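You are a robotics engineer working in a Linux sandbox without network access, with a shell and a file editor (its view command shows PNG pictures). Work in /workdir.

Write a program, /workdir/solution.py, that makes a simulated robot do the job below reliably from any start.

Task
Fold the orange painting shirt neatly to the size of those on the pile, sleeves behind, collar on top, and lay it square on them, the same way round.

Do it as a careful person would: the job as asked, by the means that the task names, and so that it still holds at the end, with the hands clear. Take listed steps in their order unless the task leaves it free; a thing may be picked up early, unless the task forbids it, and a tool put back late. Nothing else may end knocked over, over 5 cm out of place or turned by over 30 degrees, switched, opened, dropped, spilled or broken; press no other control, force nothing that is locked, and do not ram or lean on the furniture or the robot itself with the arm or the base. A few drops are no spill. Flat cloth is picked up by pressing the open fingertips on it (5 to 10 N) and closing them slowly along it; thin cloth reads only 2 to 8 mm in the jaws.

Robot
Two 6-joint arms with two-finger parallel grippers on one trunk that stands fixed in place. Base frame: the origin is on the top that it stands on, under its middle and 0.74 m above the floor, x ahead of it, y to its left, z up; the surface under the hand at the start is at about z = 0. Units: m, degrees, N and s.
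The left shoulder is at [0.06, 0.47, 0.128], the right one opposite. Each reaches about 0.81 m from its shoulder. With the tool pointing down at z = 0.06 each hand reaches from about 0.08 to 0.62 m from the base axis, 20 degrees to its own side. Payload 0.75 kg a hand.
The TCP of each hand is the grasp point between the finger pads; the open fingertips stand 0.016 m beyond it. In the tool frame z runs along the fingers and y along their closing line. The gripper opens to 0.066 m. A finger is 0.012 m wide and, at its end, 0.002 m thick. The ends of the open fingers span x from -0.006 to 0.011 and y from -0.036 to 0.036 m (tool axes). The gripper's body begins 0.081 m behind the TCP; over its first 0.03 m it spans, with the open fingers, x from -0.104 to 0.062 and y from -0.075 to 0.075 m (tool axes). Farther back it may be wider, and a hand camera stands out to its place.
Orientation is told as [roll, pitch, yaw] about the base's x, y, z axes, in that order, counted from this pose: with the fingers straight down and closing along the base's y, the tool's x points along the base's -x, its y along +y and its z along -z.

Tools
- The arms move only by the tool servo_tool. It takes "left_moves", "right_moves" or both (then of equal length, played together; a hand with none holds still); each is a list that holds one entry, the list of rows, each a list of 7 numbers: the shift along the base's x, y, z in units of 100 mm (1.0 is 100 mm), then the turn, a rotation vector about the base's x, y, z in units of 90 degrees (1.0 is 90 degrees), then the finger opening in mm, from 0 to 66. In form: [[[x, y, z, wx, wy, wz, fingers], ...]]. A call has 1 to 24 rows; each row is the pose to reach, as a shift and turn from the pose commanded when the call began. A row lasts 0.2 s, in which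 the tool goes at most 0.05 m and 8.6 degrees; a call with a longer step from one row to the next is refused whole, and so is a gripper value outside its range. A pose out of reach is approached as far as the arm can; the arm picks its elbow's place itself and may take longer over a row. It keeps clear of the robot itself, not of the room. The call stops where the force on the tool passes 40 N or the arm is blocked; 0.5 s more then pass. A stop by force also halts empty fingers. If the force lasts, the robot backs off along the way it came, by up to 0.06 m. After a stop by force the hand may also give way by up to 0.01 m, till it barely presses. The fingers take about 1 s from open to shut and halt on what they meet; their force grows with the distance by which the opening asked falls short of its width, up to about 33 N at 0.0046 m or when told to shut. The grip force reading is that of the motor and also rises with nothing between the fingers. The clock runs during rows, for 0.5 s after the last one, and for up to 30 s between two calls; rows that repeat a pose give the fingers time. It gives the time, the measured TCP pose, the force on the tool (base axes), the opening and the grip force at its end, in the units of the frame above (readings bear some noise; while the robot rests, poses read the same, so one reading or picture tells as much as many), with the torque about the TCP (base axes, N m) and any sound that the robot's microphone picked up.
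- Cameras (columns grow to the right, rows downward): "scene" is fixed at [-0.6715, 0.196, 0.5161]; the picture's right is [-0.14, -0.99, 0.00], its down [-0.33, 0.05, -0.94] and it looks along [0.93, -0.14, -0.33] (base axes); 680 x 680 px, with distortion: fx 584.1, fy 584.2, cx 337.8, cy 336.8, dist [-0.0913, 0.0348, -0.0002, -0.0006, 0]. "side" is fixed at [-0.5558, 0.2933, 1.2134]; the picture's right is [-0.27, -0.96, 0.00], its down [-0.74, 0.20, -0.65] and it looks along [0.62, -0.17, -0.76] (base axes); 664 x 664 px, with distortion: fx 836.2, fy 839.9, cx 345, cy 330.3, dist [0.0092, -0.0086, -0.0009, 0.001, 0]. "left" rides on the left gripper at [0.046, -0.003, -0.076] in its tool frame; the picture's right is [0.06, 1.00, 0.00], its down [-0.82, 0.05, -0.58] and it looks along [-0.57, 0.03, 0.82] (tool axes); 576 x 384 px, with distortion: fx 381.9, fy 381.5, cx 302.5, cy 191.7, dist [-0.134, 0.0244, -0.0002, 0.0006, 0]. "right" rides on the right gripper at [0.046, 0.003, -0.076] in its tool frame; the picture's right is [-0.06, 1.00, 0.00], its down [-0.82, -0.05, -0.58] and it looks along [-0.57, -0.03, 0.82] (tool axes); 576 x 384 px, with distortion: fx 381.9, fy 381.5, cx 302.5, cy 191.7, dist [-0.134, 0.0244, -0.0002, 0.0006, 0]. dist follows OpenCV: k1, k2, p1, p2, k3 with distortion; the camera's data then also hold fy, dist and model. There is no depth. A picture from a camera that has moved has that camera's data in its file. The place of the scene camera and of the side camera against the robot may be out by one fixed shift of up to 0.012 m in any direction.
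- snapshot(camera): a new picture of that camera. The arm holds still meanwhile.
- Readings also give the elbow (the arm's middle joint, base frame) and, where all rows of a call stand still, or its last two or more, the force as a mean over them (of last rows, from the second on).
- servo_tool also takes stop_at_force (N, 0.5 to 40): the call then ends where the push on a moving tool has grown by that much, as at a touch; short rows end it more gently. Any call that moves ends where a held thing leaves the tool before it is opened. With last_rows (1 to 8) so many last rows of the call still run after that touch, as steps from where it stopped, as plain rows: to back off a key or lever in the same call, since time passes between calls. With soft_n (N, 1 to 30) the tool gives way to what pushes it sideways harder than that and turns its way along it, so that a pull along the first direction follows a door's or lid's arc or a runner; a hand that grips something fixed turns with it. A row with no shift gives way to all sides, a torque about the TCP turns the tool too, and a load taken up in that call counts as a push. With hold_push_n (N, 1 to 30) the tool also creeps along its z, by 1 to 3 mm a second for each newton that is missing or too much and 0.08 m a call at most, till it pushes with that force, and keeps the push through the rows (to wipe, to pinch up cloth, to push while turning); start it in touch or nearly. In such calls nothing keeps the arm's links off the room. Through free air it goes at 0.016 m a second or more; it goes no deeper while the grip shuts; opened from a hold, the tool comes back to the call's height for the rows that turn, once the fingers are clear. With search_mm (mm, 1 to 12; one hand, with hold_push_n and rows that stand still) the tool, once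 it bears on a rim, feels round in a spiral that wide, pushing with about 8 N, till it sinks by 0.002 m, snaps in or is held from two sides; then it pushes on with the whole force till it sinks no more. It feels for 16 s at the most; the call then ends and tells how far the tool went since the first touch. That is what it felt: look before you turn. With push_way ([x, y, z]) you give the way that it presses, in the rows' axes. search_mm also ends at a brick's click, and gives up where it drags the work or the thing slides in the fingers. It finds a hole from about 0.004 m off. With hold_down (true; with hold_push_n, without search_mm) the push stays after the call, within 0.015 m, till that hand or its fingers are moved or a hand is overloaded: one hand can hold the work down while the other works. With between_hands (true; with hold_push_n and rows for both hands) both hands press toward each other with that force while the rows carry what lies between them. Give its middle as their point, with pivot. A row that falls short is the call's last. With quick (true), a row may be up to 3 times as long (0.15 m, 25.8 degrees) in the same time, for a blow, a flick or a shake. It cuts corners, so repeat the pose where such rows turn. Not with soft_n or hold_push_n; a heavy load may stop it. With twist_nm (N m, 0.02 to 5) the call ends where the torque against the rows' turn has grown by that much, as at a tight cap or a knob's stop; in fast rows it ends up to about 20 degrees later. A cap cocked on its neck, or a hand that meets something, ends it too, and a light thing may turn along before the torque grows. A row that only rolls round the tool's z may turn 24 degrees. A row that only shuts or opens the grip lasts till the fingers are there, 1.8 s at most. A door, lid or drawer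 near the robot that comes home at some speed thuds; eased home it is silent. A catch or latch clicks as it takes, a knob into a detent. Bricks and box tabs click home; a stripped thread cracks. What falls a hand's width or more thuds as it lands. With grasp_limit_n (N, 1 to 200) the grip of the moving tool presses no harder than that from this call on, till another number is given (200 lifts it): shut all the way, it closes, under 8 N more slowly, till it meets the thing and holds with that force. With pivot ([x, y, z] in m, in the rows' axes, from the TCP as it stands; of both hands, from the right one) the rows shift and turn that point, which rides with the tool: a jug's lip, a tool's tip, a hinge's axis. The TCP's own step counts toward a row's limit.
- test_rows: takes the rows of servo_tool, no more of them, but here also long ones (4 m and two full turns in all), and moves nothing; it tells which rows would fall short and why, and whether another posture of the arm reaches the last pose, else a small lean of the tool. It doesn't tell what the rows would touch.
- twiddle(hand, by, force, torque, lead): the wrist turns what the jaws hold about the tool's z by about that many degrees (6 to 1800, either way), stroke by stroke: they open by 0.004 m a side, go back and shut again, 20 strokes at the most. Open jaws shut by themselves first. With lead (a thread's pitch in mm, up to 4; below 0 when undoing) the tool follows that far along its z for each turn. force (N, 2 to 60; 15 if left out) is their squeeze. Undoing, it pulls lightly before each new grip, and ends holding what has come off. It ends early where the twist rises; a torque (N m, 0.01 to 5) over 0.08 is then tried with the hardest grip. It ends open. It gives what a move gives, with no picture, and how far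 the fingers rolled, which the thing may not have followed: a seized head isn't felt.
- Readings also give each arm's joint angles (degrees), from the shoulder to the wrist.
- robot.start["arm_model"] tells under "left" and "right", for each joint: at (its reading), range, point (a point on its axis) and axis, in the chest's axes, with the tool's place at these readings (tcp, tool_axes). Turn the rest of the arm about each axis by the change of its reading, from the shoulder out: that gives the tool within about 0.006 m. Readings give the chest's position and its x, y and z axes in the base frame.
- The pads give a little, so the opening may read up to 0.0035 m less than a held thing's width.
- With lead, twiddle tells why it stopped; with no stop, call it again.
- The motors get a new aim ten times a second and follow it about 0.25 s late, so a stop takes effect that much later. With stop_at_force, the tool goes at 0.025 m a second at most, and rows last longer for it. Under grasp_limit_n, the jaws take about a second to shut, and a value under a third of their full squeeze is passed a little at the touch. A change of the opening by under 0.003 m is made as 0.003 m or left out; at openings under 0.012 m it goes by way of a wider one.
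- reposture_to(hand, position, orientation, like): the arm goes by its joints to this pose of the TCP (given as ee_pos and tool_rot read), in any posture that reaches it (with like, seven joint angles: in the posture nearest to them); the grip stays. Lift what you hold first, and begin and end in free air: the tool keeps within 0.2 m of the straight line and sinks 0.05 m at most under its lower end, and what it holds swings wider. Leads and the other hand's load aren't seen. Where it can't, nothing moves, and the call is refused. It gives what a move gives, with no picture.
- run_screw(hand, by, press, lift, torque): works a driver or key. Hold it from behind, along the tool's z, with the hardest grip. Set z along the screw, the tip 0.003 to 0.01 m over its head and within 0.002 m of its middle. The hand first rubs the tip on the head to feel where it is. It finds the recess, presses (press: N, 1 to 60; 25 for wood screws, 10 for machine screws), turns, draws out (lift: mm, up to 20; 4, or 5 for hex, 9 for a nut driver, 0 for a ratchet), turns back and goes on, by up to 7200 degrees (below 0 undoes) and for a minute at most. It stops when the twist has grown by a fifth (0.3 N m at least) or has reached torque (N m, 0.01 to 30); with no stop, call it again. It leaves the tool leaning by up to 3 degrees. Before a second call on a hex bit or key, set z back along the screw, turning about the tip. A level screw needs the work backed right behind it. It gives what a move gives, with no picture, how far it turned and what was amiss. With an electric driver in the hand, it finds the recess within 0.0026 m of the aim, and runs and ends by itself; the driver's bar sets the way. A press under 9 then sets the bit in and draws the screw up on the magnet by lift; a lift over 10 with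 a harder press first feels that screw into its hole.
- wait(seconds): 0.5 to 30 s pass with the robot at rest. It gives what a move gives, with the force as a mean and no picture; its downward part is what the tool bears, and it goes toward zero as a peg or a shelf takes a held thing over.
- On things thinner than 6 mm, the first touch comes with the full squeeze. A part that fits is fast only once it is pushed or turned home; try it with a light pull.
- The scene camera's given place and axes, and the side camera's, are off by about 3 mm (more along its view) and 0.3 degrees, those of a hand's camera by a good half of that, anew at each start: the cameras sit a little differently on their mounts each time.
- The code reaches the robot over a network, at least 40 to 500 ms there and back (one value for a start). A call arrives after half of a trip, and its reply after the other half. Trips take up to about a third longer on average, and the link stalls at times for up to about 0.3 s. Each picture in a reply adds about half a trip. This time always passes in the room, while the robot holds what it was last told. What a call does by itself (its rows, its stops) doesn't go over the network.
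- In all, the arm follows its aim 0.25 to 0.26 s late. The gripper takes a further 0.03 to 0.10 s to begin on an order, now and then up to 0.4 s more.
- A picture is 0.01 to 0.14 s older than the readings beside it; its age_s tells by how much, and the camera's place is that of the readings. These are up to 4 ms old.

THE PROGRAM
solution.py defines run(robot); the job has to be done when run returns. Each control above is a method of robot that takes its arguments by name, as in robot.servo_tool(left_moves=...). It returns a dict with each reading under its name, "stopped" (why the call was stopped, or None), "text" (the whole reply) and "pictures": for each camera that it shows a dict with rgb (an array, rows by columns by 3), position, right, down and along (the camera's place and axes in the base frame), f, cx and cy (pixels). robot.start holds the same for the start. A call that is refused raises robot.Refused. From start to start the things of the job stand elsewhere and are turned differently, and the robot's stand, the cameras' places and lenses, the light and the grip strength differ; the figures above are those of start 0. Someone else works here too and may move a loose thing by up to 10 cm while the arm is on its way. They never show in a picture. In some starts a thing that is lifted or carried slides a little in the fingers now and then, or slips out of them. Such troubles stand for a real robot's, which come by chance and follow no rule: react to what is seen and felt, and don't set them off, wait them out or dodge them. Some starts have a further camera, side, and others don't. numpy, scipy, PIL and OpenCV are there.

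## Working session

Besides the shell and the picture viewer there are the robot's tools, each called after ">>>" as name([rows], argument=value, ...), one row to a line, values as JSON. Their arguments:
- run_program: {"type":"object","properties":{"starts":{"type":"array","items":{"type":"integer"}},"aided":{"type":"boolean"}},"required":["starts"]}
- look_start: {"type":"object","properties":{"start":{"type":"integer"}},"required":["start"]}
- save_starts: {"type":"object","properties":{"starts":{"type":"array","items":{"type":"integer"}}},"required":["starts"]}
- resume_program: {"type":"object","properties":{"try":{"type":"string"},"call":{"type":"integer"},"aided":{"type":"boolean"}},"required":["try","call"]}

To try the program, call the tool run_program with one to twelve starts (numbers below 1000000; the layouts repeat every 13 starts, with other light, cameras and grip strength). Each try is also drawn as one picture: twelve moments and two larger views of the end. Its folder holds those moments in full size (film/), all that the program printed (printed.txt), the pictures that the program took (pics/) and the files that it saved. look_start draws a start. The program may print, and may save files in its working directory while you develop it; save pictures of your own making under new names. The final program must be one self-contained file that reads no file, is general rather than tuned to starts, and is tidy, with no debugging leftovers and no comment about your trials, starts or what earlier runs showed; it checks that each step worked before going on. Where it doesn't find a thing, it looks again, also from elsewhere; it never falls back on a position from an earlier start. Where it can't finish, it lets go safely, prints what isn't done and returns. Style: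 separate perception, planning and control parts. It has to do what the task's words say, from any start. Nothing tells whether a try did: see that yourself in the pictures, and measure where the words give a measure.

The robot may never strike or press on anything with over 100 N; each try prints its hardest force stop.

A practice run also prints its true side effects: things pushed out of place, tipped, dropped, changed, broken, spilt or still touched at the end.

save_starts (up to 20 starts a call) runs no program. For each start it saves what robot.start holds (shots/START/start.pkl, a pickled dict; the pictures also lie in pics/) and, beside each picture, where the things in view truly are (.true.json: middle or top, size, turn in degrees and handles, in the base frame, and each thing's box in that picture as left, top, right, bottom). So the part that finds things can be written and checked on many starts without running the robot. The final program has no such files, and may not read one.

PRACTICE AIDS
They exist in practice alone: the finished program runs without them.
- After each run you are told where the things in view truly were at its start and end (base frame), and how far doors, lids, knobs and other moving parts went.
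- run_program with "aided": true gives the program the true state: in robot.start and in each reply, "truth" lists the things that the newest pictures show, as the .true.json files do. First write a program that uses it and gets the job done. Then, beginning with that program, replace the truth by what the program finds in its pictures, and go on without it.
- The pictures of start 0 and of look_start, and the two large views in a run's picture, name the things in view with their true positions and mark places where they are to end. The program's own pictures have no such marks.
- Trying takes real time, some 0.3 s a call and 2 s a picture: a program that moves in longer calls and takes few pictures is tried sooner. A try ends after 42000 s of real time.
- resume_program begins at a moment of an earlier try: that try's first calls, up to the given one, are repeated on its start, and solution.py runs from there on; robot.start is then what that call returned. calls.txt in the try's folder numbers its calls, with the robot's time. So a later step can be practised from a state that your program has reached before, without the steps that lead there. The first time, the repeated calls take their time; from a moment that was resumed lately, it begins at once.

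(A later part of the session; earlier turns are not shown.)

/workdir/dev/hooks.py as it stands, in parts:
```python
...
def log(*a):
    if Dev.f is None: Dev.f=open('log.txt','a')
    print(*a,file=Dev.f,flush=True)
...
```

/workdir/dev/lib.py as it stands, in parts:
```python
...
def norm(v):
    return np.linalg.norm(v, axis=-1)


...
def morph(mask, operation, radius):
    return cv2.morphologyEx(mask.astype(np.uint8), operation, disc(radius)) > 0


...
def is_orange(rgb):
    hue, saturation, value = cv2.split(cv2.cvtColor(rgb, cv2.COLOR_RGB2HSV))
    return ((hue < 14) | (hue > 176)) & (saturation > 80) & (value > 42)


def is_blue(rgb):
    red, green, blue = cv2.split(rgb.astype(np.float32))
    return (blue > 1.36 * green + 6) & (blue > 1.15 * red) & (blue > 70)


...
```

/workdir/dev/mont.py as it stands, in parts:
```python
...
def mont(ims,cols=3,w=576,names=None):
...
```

View /workdir/v/a.png

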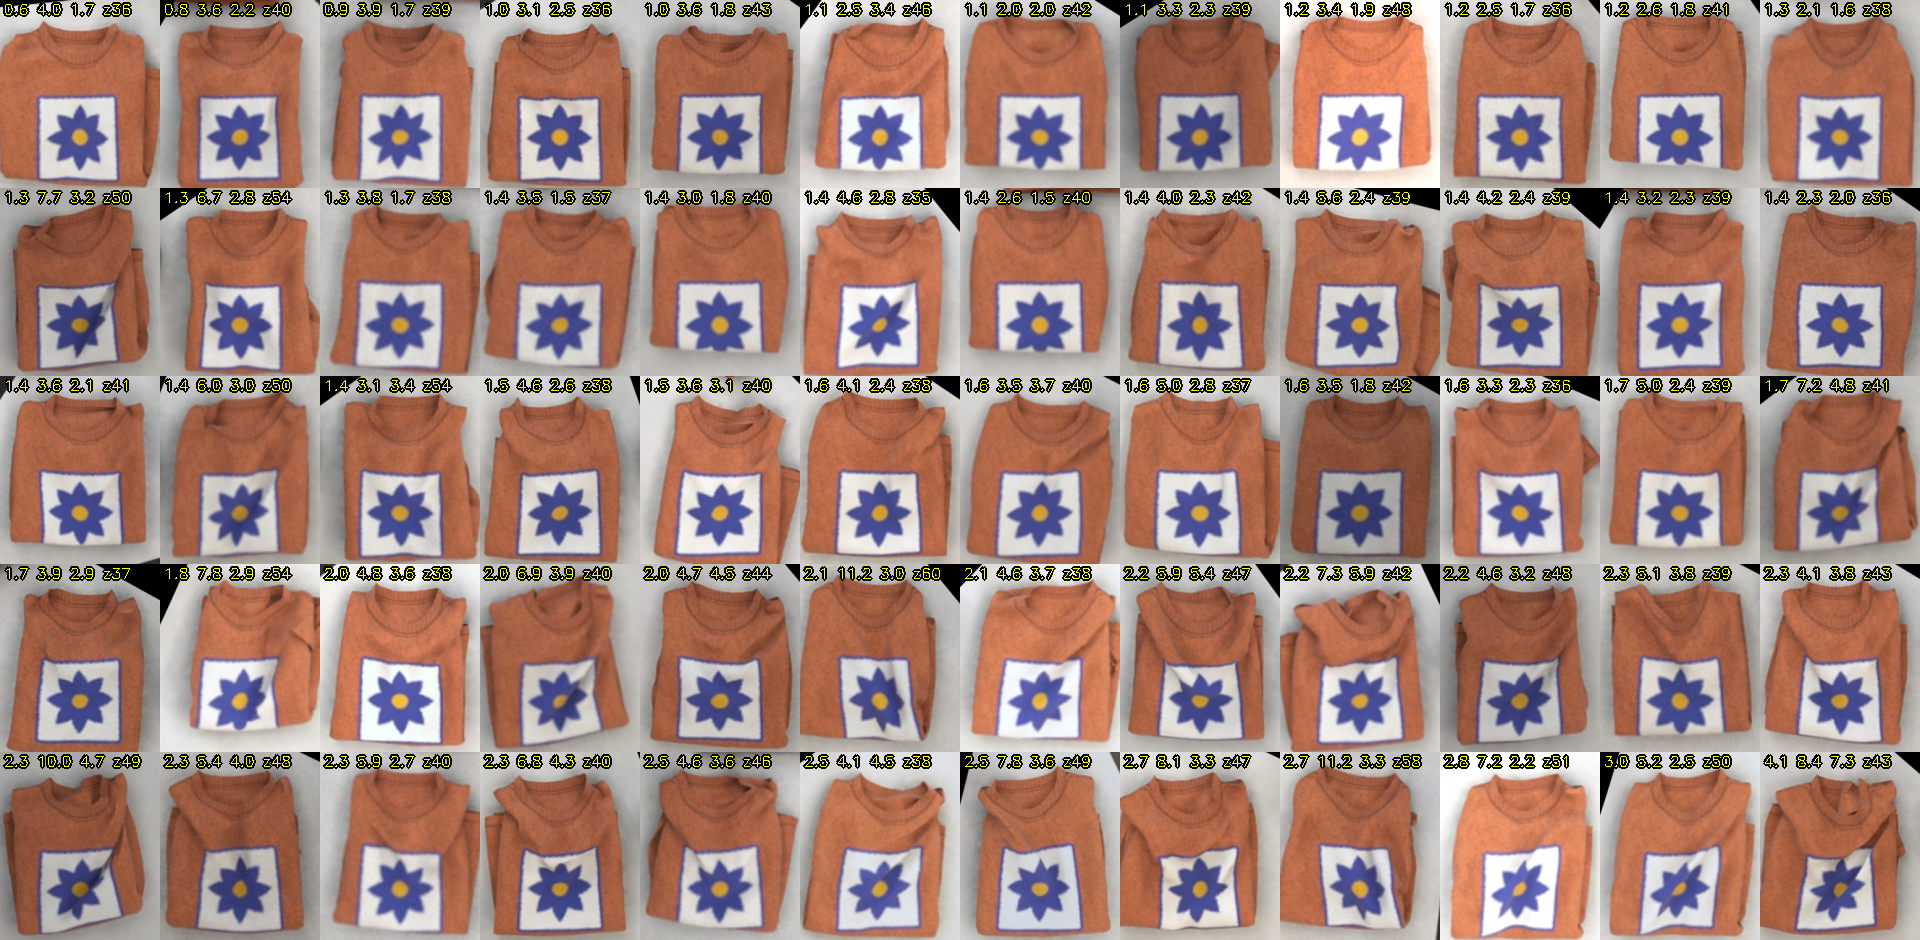

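```bash
cd /workdir/dev; cat > t34.py <<'EOF'
from t33 import *
def shade2(rgb):
    zone=(np.abs(xy[...,1])<.07)&(xy[...,0]>-.02)&(xy[...,0]<.14)&(norm(xy-[.165,0])>.075)
    L=np.log(rgb[...,1]+5.); o=is_orange(rgb); out=[]
    white=~o&(rgb.min(-1)>.75*rgb.max(-1))
    for m in (o,white):
        m=morph(m,cv2.MORPH_ERODE,3)&zone; w=m.astype(float); g=lambda s:cv2.GaussianBlur(L*w,(0,0),s)/(cv2.GaussianBlur(w,(0,0),s)+1e-6)
        out.append((g(2)-g(12))[m])
    return out[0].std()*100,out[1].std()*100,np.concatenate(out).std()*100
key=int(sys.argv[1]); piled=int(sys.argv[2])
S=[(x,shade2(x[5])) for x in R if x[3]==piled]; S.sort(key=lambda s:s[1][key])
cv2.imwrite('/workdir/v/a.png',mont([x[5][::-1,::-1,::-1].copy() for x,_ in S],12,160,[' '.join(f'{v:.1f}' for v in m)+f' z{x[4]*1e3:.0f}' for x,m in S]))
EOF
./py t34.py 2 0
```

```text
(no output)
```

View /workdir/v/a.png

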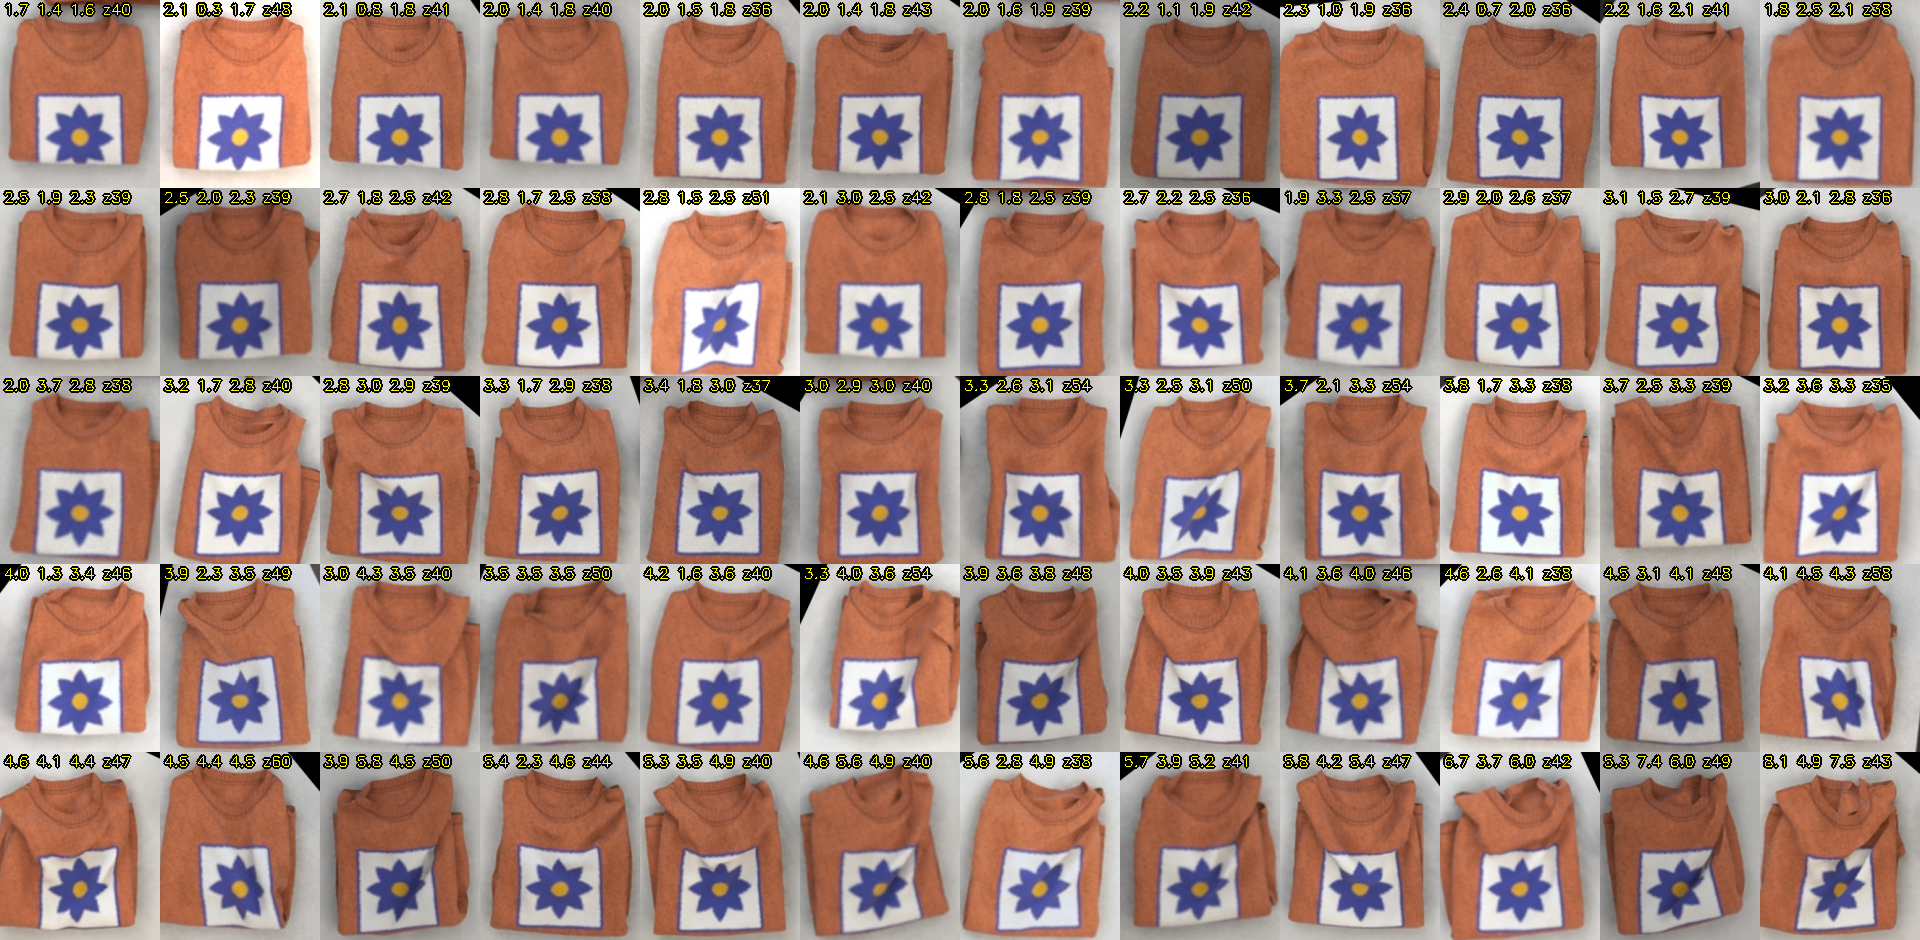

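```bash
cd /workdir/dev; cat > t35.py <<'EOF'
from t33 import *
def rough(rgb):
    zone=(np.abs(xy[...,1])<.07)&(xy[...,0]>-.02)&(xy[...,0]<.14)&(norm(xy-[.165,0])>.075)
    L=np.log(rgb[...,1]+5.); o=is_orange(rgb); out=[]
    white=~o&(rgb.min(-1)>.75*rgb.max(-1))
    for m in (o,white):
        m=morph(m,cv2.MORPH_ERODE,3)&zone; w=m.astype(float); g=lambda s:cv2.GaussianBlur(L*w,(0,0),s)/(cv2.GaussianBlur(w,(0,0),s)+1e-6)
        out.append((g(2)-g(12))[m])
    b=is_blue(rgb)[70-34:70+35,110-34:110+35]
    return np.concatenate(out).std()*100,(b^np.rot90(b)).mean()*100
key=int(sys.argv[1]); piled=int(sys.argv[2])
S=[(x,rough(x[5])) for x in R if x[3]==piled]; S.sort(key=lambda s:s[1][key]); S=S[-36:]
cv2.imwrite('/workdir/v/'+sys.argv[3],mont([x[5][::-1,::-1,::-1].copy() for x,_ in S],12,160,[' '.join(f'{v:.1f}' for v in m)+f' z{x[4]*1e3:.0f}' for x,m in S]))
EOF
./py t35.py 1 0 b.png; ./py t35.py 0 1 c.png; python3 -c "
import cv2,numpy as np
cv2.imwrite('/workdir/v/a.png',np.vstack([cv2.imread('/workdir/v/b.png'),cv2.imread('/workdir/v/c.png')]))"
```

```text
(no output)
```

View /workdir/v/a.png

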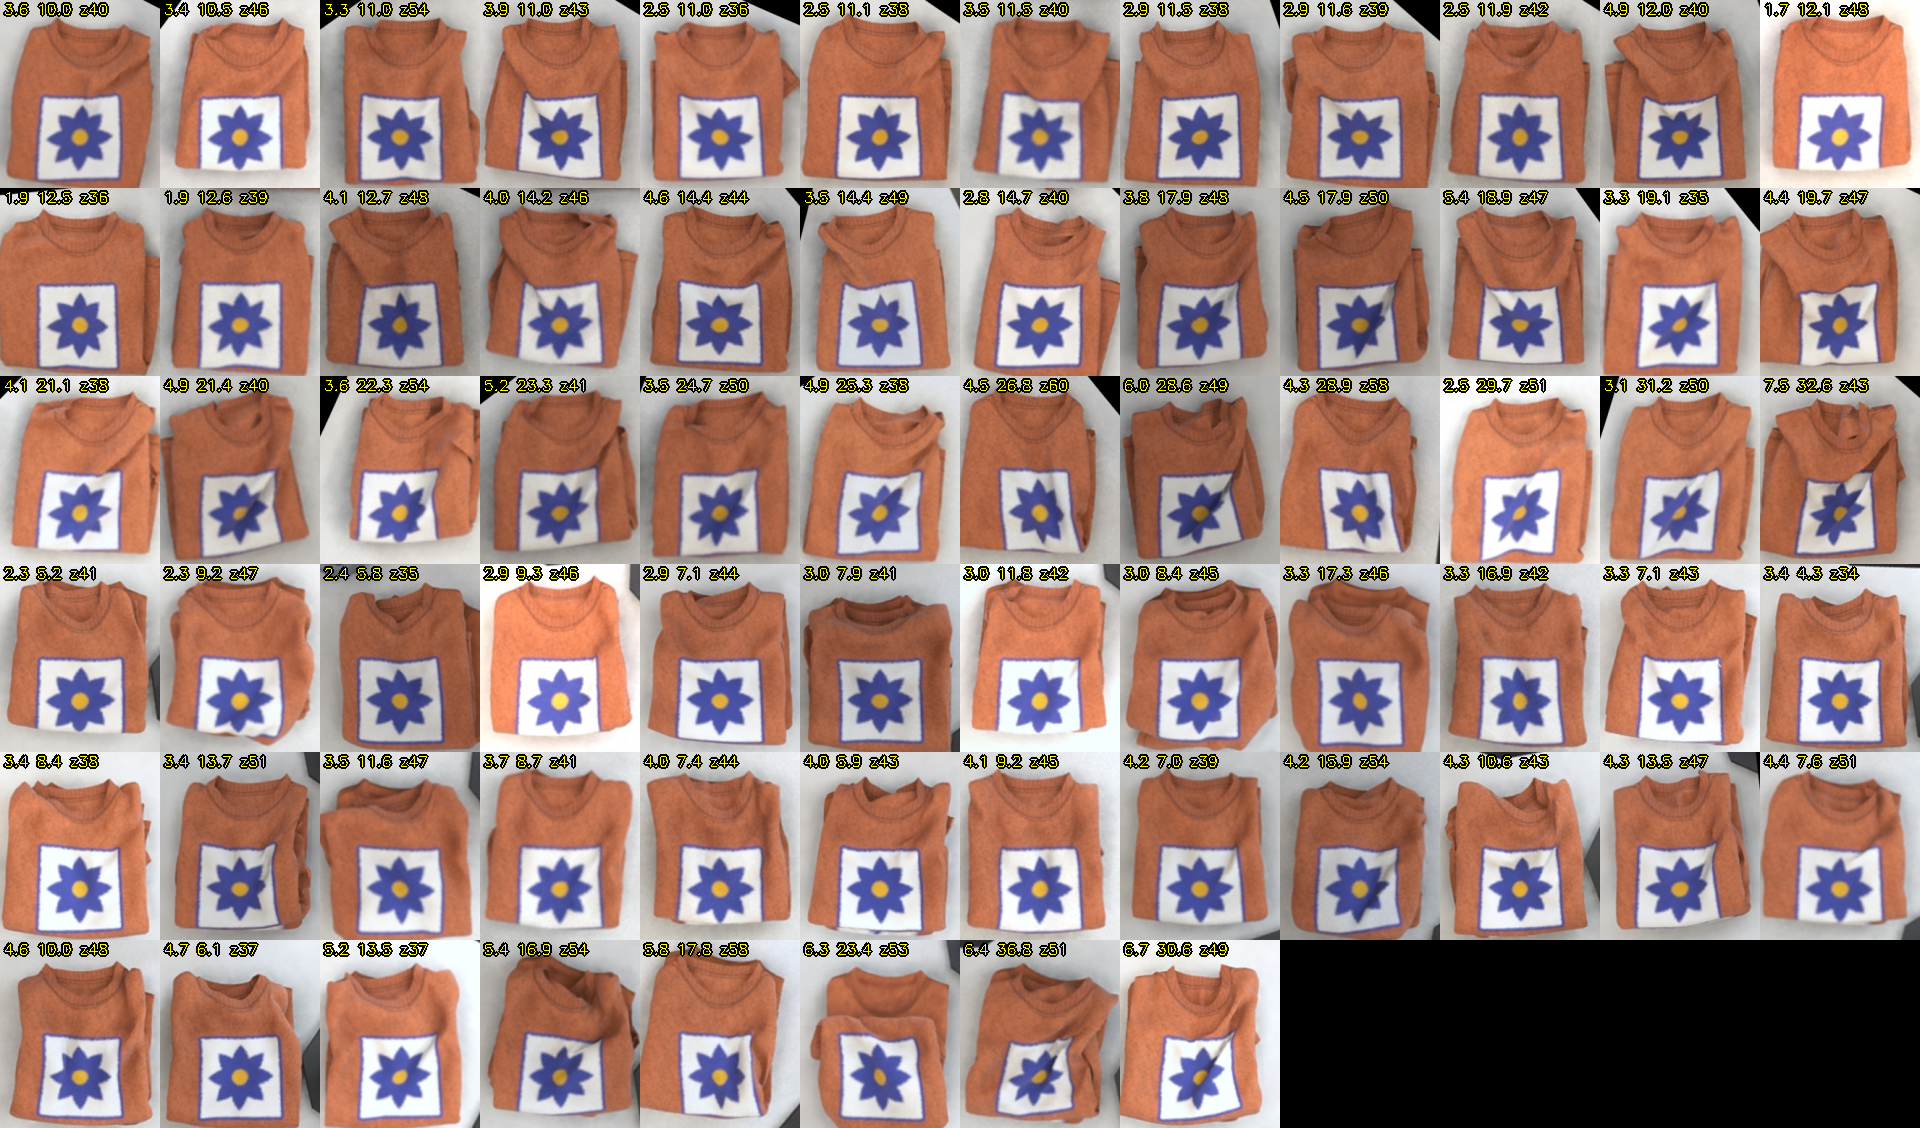

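```bash
cd /workdir; wc -l src/*; cat src/00_geometry.py src/10_seeing.py
```

```text
   205 src/00_geometry.py
   189 src/10_seeing.py
   125 src/12_bench.py
   349 src/14_shirt.py
   260 src/20_reach.py
   331 src/25_moves.py
   150 src/27_folds.py
   205 src/30_control.py
   280 src/40_job.py
  2094 total
"""Spread out a crumpled T-shirt, fold it like those on the pile and lay it on them."""
import contextlib
import copy
import itertools

import cv2
import numpy as np
from scipy import ndimage
from scipy.optimize import least_squares
from scipy.spatial import cKDTree
from scipy.spatial.transform import Rotation

# ======================================================================================
# Geometry: the arms and the cameras (metres and radians, base frame)
# ======================================================================================

HANDS = ("left", "right")
OTHER = {"left": "right", "right": "left"}
SIDE = {"left": 1.0, "right": -1.0}
SHOULDER = {hand: np.array([0.06, 0.47 * SIDE[hand], 0.1279]) for hand in HANDS}
UPPER_ARM, FOREARM, TOOL_LENGTH = 0.30594, 0.3, 0.1998
ELBOW_CRANK = np.radians(11.31)
# The wrist is kept bent one way, so that no path crosses its singular, straight posture.
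JOINT_MIN = np.radians([-60, -98, 22, -160, 12, -167])
JOINT_MAX = np.radians([150, 67, 168, 160, 121, 167])
TOOL_DOWN = np.diag([-1.0, 1.0, -1.0])
FINGERTIP = 0.016
MAST_FOOT, ARM_FOOT = 0.052, 0.108
# Fingertips on the table keep this far from the axes of the mast and of their own arm's foot.
MAST_BERTH, NEAREST_REACH = 0.095, 0.168
# Balls (x, y, z, radius in the tool frame) that cover the gripper; the first two go with the fingers.
GRIPPER_BALLS = np.array([
    [0, 0.003, -0.026, 0.028], [0, -0.003, -0.026, 0.028], [0, 0.05, -0.097, 0.028], [0, -0.05, -0.097, 0.028],
    [-0.078, 0, -0.11, 0.038], [0.044, 0, -0.088, 0.022], [0, 0, -0.14, 0.042], [0, 0, -0.2, 0.042]])
BALL_RADII = np.r_[GRIPPER_BALLS[:, 3], 0.035, 0.035, 0.035, 0.05]
OPEN_HAND_RADII = np.r_[0.047, 0.047, BALL_RADII[2:]]
UP = np.array([0.0, 0.0, 1.0])


class Trouble(Exception):
    """A step could not be done."""


def norm(v):
    return np.linalg.norm(v, axis=-1)


def unit(v):
    return v / np.maximum(norm(v), 1e-9)[..., None]


def heading(angle):
    return np.stack([np.cos(angle), np.sin(angle)], -1)


def bearing(v):
    return np.arctan2(v[..., 1], v[..., 0])


def across(v):
    """The plane vector turned a quarter to the left."""
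    return np.stack([-v[..., 1], v[..., 0]], -1)


def wrap(angle, period=2 * np.pi):
    return (angle + period / 2) % period - period / 2


def at_height(xy, z):
    x, y, z = np.broadcast_arrays(np.asarray(xy)[..., 0], np.asarray(xy)[..., 1], z)
    return np.stack([x, y, z], -1).astype(float)


class Frame:
    """A place and a heading on the table, or an array of such."""

    def __init__(self, origin, angle):
        self.origin, self.angle = np.asarray(origin, float), np.asarray(angle, float)
        self.ahead = heading(self.angle)

    def turned(self, local):
        local = np.asarray(local, float)
        return local[..., :1] * self.ahead + local[..., 1:] * across(self.ahead)

    def to_table(self, local):
        return self.origin + self.turned(local)

    def to_local(self, xy):
        x, y = np.moveaxis(xy - self.origin, -1, 0)
        cos, sin = np.moveaxis(self.ahead, -1, 0)
        return np.stack([x * cos + y * sin, y * cos - x * sin], -1)

    def beyond(self, xy):
        """How far points lie ahead of the line that runs across the heading."""
        return self.to_local(xy)[..., 0]

    def mirror(self, xy):
        return xy - 2 * self.beyond(xy)[..., None] * self.ahead


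def turn(axis, angle):
    """Rotation matrices about a coordinate axis (0, 1 or 2)."""
    angle = np.asarray(angle, float)
    i, j = (axis + 1) % 3, (axis + 2) % 3
    matrix = np.zeros(angle.shape + (3, 3))
    matrix[..., axis, axis] = 1
    matrix[..., i, i] = matrix[..., j, j] = np.cos(angle)
    matrix[..., j, i] = np.sin(angle)
    matrix[..., i, j] = -np.sin(angle)
    return matrix


def turn_between(start, end):
    return Rotation.from_matrix(end @ np.swapaxes(start, -1, -2)).as_rotvec()


def arm_chain(hand, q):
    """Elbow, TCP and tool axes at the joint angles q."""
    sense = -SIDE[hand]
    swing = turn(2, sense * q[..., 0])
    elbow = SHOULDER[hand] + UPPER_ARM * (swing @ turn(1, q[..., 1] + ELBOW_CRANK))[..., 2]
    forearm = swing @ turn(1, q[..., 1] + q[..., 2])
    axes = forearm @ turn(2, sense * q[..., 3]) @ turn(1, q[..., 4]) @ turn(2, sense * q[..., 5])
    return elbow, elbow + FOREARM * forearm[..., 2] + TOOL_LENGTH * axes[..., 2], axes


def tool_pose(hand, q):
    return arm_chain(hand, q)[1:]


def joints_for(hand, tcp, axes):
    """Joint angles for tool poses, and whether the arm can take them."""
    sense = -SIDE[hand]
    wrist = tcp - TOOL_LENGTH * axes[..., 2] - SHOULDER[hand]
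    span = np.maximum(norm(wrist), 1e-3)
    bend = np.arccos(np.clip((span ** 2 - UPPER_ARM ** 2 - FOREARM ** 2) / (2 * UPPER_ARM * FOREARM), -1, 1))
    rise = np.arccos(np.clip((span ** 2 + UPPER_ARM ** 2 - FOREARM ** 2) / (2 * UPPER_ARM * span), -1, 1))
    upper = np.arctan2(norm(wrist[..., :2]), wrist[..., 2]) - rise
    swing = bearing(wrist)
    rest = np.swapaxes(turn(2, swing) @ turn(1, upper + bend), -1, -2) @ axes
    q = np.stack([sense * swing, upper - ELBOW_CRANK, bend + ELBOW_CRANK,
                  sense * np.arctan2(rest[..., 1, 2], rest[..., 0, 2]),
                  np.arccos(np.clip(rest[..., 2, 2], -1, 1)),
                  sense * np.arctan2(rest[..., 2, 1], -rest[..., 2, 0])], -1)
    return q, np.all((q > JOINT_MIN) & (q < JOINT_MAX), -1)


def tool_axes(yaw, lean):
    """Fingers that close level, across the heading yaw, and point down, tilted toward it by lean."""
    return turn(2, yaw) @ turn(1, np.pi - np.asarray(lean))


def arm_balls(hand, q, opening=0.0):
    """Centres of the balls that cover the gripper and the forearm."""
    elbow, tcp, axes = arm_chain(hand, q)
    gripper = tcp[..., None, :] + GRIPPER_BALLS[:, :3] @ np.swapaxes(axes, -1, -2)
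    gripper[..., :2, :] += np.multiply.outer(opening, [[0.5], [-0.5]]) * axes[..., None, :, 1]
    wrist = gripper[..., -1:, :]
    forearm = wrist + (elbow[..., None, :] - wrist) * np.array([0.22, 0.45, 0.7, 1.0])[:, None]
    return np.concatenate([gripper, forearm], -2)


def gap_between_arms(left_q, right_q):
    left, right = arm_balls("left", left_q), arm_balls("right", right_q)
    gaps = norm(left[..., :, None, :] - right[..., None, :, :]) - OPEN_HAND_RADII[:, None] - OPEN_HAND_RADII
    return gaps.min((-1, -2))


class View:
    """A picture from the camera on a hand whose joints read so, with the camera's place and lens."""

    def __init__(self, picture, hand, joints):
        self.rgb = np.ascontiguousarray(picture["rgb"], np.uint8)
        self.position = np.asarray(picture["position"], float)
        self.axes = np.column_stack([picture["right"], picture["down"], picture["along"]])
        self.focal = np.array([picture["f"], picture.get("fy", picture["f"])])
        self.centre = np.array([picture["cx"], picture["cy"]])
        self.distortion = np.asarray(picture.get("dist", np.zeros(5)), float)
        tcp, axes = tool_pose(hand, joints)
        self.hand, self.joints = hand, joints
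        self.mount = axes.T @ (self.position - tcp), axes.T @ self.axes

    def correct(self, errors):
        """Move the camera to where it is with these errors of six joints and of its mount's turn."""
        tcp, axes = tool_pose(self.hand, self.joints + errors[:6])
        self.position = tcp + axes @ self.mount[0]
        self.axes = axes @ cv2.Rodrigues(errors[6:9].copy())[0] @ self.mount[1]

    def project(self, points):
        local = (points - self.position) @ self.axes
        depth = np.maximum(local[..., 2], 1e-3)
        x, y = local[..., 0] / depth, local[..., 1] / depth
        k1, k2, p1, p2, k3 = self.distortion
        r2 = x * x + y * y
        gain = 1 + r2 * (k1 + r2 * (k2 + r2 * k3))
        bent = np.stack([x * gain + 2 * p1 * x * y + p2 * (r2 + 2 * x * x),
                         y * gain + 2 * p2 * x * y + p1 * (r2 + 2 * y * y)], -1)
        return np.where((r2 < 1.6)[..., None], bent * self.focal + self.centre, -1e4)

    def sample(self, points, image=None):
        """The picture (or an image of its size) at a grid of points; black where they are out of view."""
        pixels = self.project(points).astype(np.float32)
        return cv2.remap(self.rgb if image is None else image, pixels, None, cv2.INTER_LINEAR)


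# ======================================================================================
# Perception: colours, the map of the table and the calibration of the arms
# ======================================================================================

CELL = 0.002
MAP_ORIGIN = np.array([-0.26, -0.66])
MAP_SHAPE = (490, 660)
MAP_XY = MAP_ORIGIN + CELL * np.stack(np.indices(MAP_SHAPE), -1)


def to_cells(xy):
    return (np.asarray(xy)[..., :2] - MAP_ORIGIN) / CELL


def read_map(layer, xy):
    cells = to_cells(xy)
    return ndimage.map_coordinates(layer, cells.reshape(-1, 2).T, order=1, mode="nearest").reshape(cells.shape[:-1])


def polygon_mask(polygon):
    mask = np.zeros(MAP_SHAPE, np.uint8)
    cv2.fillPoly(mask, [np.rint(to_cells(polygon)[:, ::-1] * 8).astype(np.int32)], 1, shift=3)
    return mask > 0


def depth_inside(mask):
    """How far each cell lies inside the mask; below zero outside it."""
    inside = cv2.distanceTransform(mask.astype(np.uint8), cv2.DIST_L2, 5)
    outside = cv2.distanceTransform((~mask).astype(np.uint8), cv2.DIST_L2, 5)
    return CELL * np.where(mask, inside - 0.5, 0.5 - outside)


def disc(radius):
    return cv2.getStructuringElement(cv2.MORPH_ELLIPSE, (2 * radius + 1, 2 * radius + 1))


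def morph(mask, operation, radius):
    return cv2.morphologyEx(mask.astype(np.uint8), operation, disc(radius)) > 0


def blobs(mask, least):
    """The connected parts of a mask that have at least so many cells, the largest first."""
    _, labels, stats, _ = cv2.connectedComponentsWithStats(mask.astype(np.uint8))
    sizes = stats[1:, cv2.CC_STAT_AREA]
    return [labels == i + 1 for i in np.argsort(-sizes) if sizes[i] >= least]


def outline(mask):
    contours, _ = cv2.findContours(mask.astype(np.uint8), cv2.RETR_EXTERNAL, cv2.CHAIN_APPROX_NONE)
    return MAP_ORIGIN + CELL * max(contours, key=len)[:, 0, ::-1]


def hull(points):
    """The convex hull, counter-clockwise."""
    return cv2.convexHull(np.float32(points))[:, 0].astype(float)


def box(low, high):
    return np.array([[low[0], low[1]], [high[0], low[1]], [high[0], high[1]], [low[0], high[1]]])


def lattice(low, high, step):
    return np.stack(np.meshgrid(*[np.arange(a, b + step / 2, step) for a, b in zip(low, high)], indexing="ij"), -1)


def around(polygon, step):
    """Points all round a polygon, at most step apart."""
    return np.concatenate([np.linspace(a, b, int(np.ceil(norm(b - a) / step)), endpoint=False)
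                           for a, b in zip(polygon, np.roll(polygon, -1, 0))])


class WhiteBalance:
    """Takes a camera's colour cast out of its pictures, going by the white table."""

    def __init__(self):
        self.casts = []

    def apply(self, view):
        colours = view.sample(at_height(lattice([0.1, -0.5], [0.38, 0.5], 0.01), 0)).reshape(-1, 3).astype(float)
        colours = colours[colours.min(1) > 20]
        if len(colours) > 300:
            colours = colours[colours[:, 1] >= np.percentile(colours[:, 1], 60)]
            self.casts.append(np.median(colours / colours[:, 1:2], 0))
        if self.casts:
            view.rgb = np.clip(view.rgb / np.median(self.casts, 0), 0, 255).astype(np.uint8)


def is_orange(rgb):
    hue, saturation, value = cv2.split(cv2.cvtColor(rgb, cv2.COLOR_RGB2HSV))
    return ((hue < 14) | (hue > 176)) & (saturation > 80) & (value > 42)


def is_blue(rgb):
    red, green, blue = cv2.split(rgb.astype(np.float32))
    return (blue > 1.36 * green + 6) & (blue > 1.15 * red) & (blue > 70)


def clear_of_fingers(view):
    """Where the picture is not covered by the open fingers of its own hand (255), with a rim of zeros."""
    mask = np.zeros(view.rgb.shape[:2], np.uint8)
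    mask[3:-3, 3:-3] = 255
    for finger in ([(0, 124), (184, 85), (190, 130), (92, 384), (0, 384)],
                   [(576, 145), (428, 100), (417, 144), (494, 384), (576, 384)]):
        corners = np.array(finger)
        if view.hand == "right":
            corners[:, 0] = 606 - corners[:, 0]
            corners[corners[:, 0] == 30] += (-30, 9)
        cv2.fillPoly(mask, [corners.astype(np.int32)], 0)
    return mask


def find_flower(view, height, near=None):
    """The middle of the largest whole flower print on the plane at that height, or None."""
    rgb = view.sample(at_height(MAP_XY, height))
    for petals in blobs(is_blue(rgb), 300):
        heart = ndimage.binary_fill_holes(petals) & ~petals
        warmth = np.clip(rgb[..., 0].astype(float) - rgb[..., 2], 0, None)[heart]
        if petals.sum() > 3500 or (warmth > 40).sum() < 12:
            continue
        middle = np.average(MAP_XY[heart], axis=0, weights=warmth)
        if norm(middle - MAP_XY[petals].mean(0)) < 0.012 and (near is None or norm(middle - near) < 0.16):
            return middle
    return None


def print_marks(views, flower):
    """Three marks on the pile's print, and their pixels in each hand view that shows it."""
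    half, step = 85, 0.001
    offsets = step * (np.stack(np.indices((2 * half + 1, 2 * half + 1))[::-1], -1) - half)
    patches = []
    for view in views:
        middle = find_flower(view, flower[2], flower[:2])
        if middle is not None:
            points = at_height(middle + offsets, flower[2])
            shade = cv2.GaussianBlur(np.log(view.sample(points)[..., 1].astype(np.float32) + 5), (0, 0), 1.5)
            clear = (view.sample(points, clear_of_fingers(view)) == 255).astype(np.uint8)
            patches.append((unit(view.position - flower)[2] + clear[30:-30, 30:-30].mean(), view, middle, shade, clear))
    marks = np.array([[0, 0], [45, 0], [0, 45]])
    sightings = []
    if patches:
        template = max(patches, key=lambda patch: patch[0])[3][half - 44:half + 45, half - 44:half + 45].copy()
    for _, view, middle, shade, clear in patches:
        warp = np.float32([[1, 0, half - 44], [0, 1, half - 44]])
        try:
            match, warp = cv2.findTransformECC(template, shade, warp, cv2.MOTION_AFFINE, (3, 60, 1e-5), clear, 3)
        except cv2.error:
            continue
        if match > 0.9:
            found = (marks + 44) @ warp[:, :2].T + warp[:, 2] - half
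            sightings.append((view, view.project(at_height(middle + step * found, flower[2]))))
    return at_height(step * marks, 0), sightings


def fit_joint_errors(views, flower):
    """The errors of the joint readings that make all views of the pile's print agree.

    Gives the errors by hand, the print's place, and the views that agree with it.
    """
    spread = np.radians([1.0, 0.8, 0.6, 2.5, 2.0, 3.0, 0.15, 0.15, 0.15])
    values = np.zeros(27)

    def errors_of(values):
        return {"left": values[:9] * spread, "right": values[9:18] * spread}

    def misses(values):
        errors, shifts = errors_of(values), values[18:].reshape(3, 3)
        points = flower + 0.05 * shifts[0] + marks + 0.004 * shifts * [[0], [1], [1]]
        for view, _ in sightings:
            view.correct(errors[view.hand])
        return np.array([view.project(points) - pixels for view, pixels in sightings])

    def residuals(values):
        miss = misses(values)
        return np.r_[miss[:, 0].ravel() / 0.6, (miss[:, 1:] - miss[:, :1]).ravel() / 0.5, values]

    for _ in range(2):
        marks, sightings = print_marks(views, flower)
        if len(sightings) < 4:
            return errors_of(values), flower, []
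        values[18:] = 0
        values = least_squares(residuals, values, max_nfev=6).x
        values = least_squares(residuals, values, loss="cauchy", f_scale=3, max_nfev=25).x
        agreeing = [view for (view, _), miss in zip(sightings, misses(values)) if norm(miss[0]) < 2.5]
        flower = flower + 0.05 * values[18:21]
        for view in views:
            view.correct(errors_of(values)[view.hand])
    return errors_of(values), flower, agreeing
```

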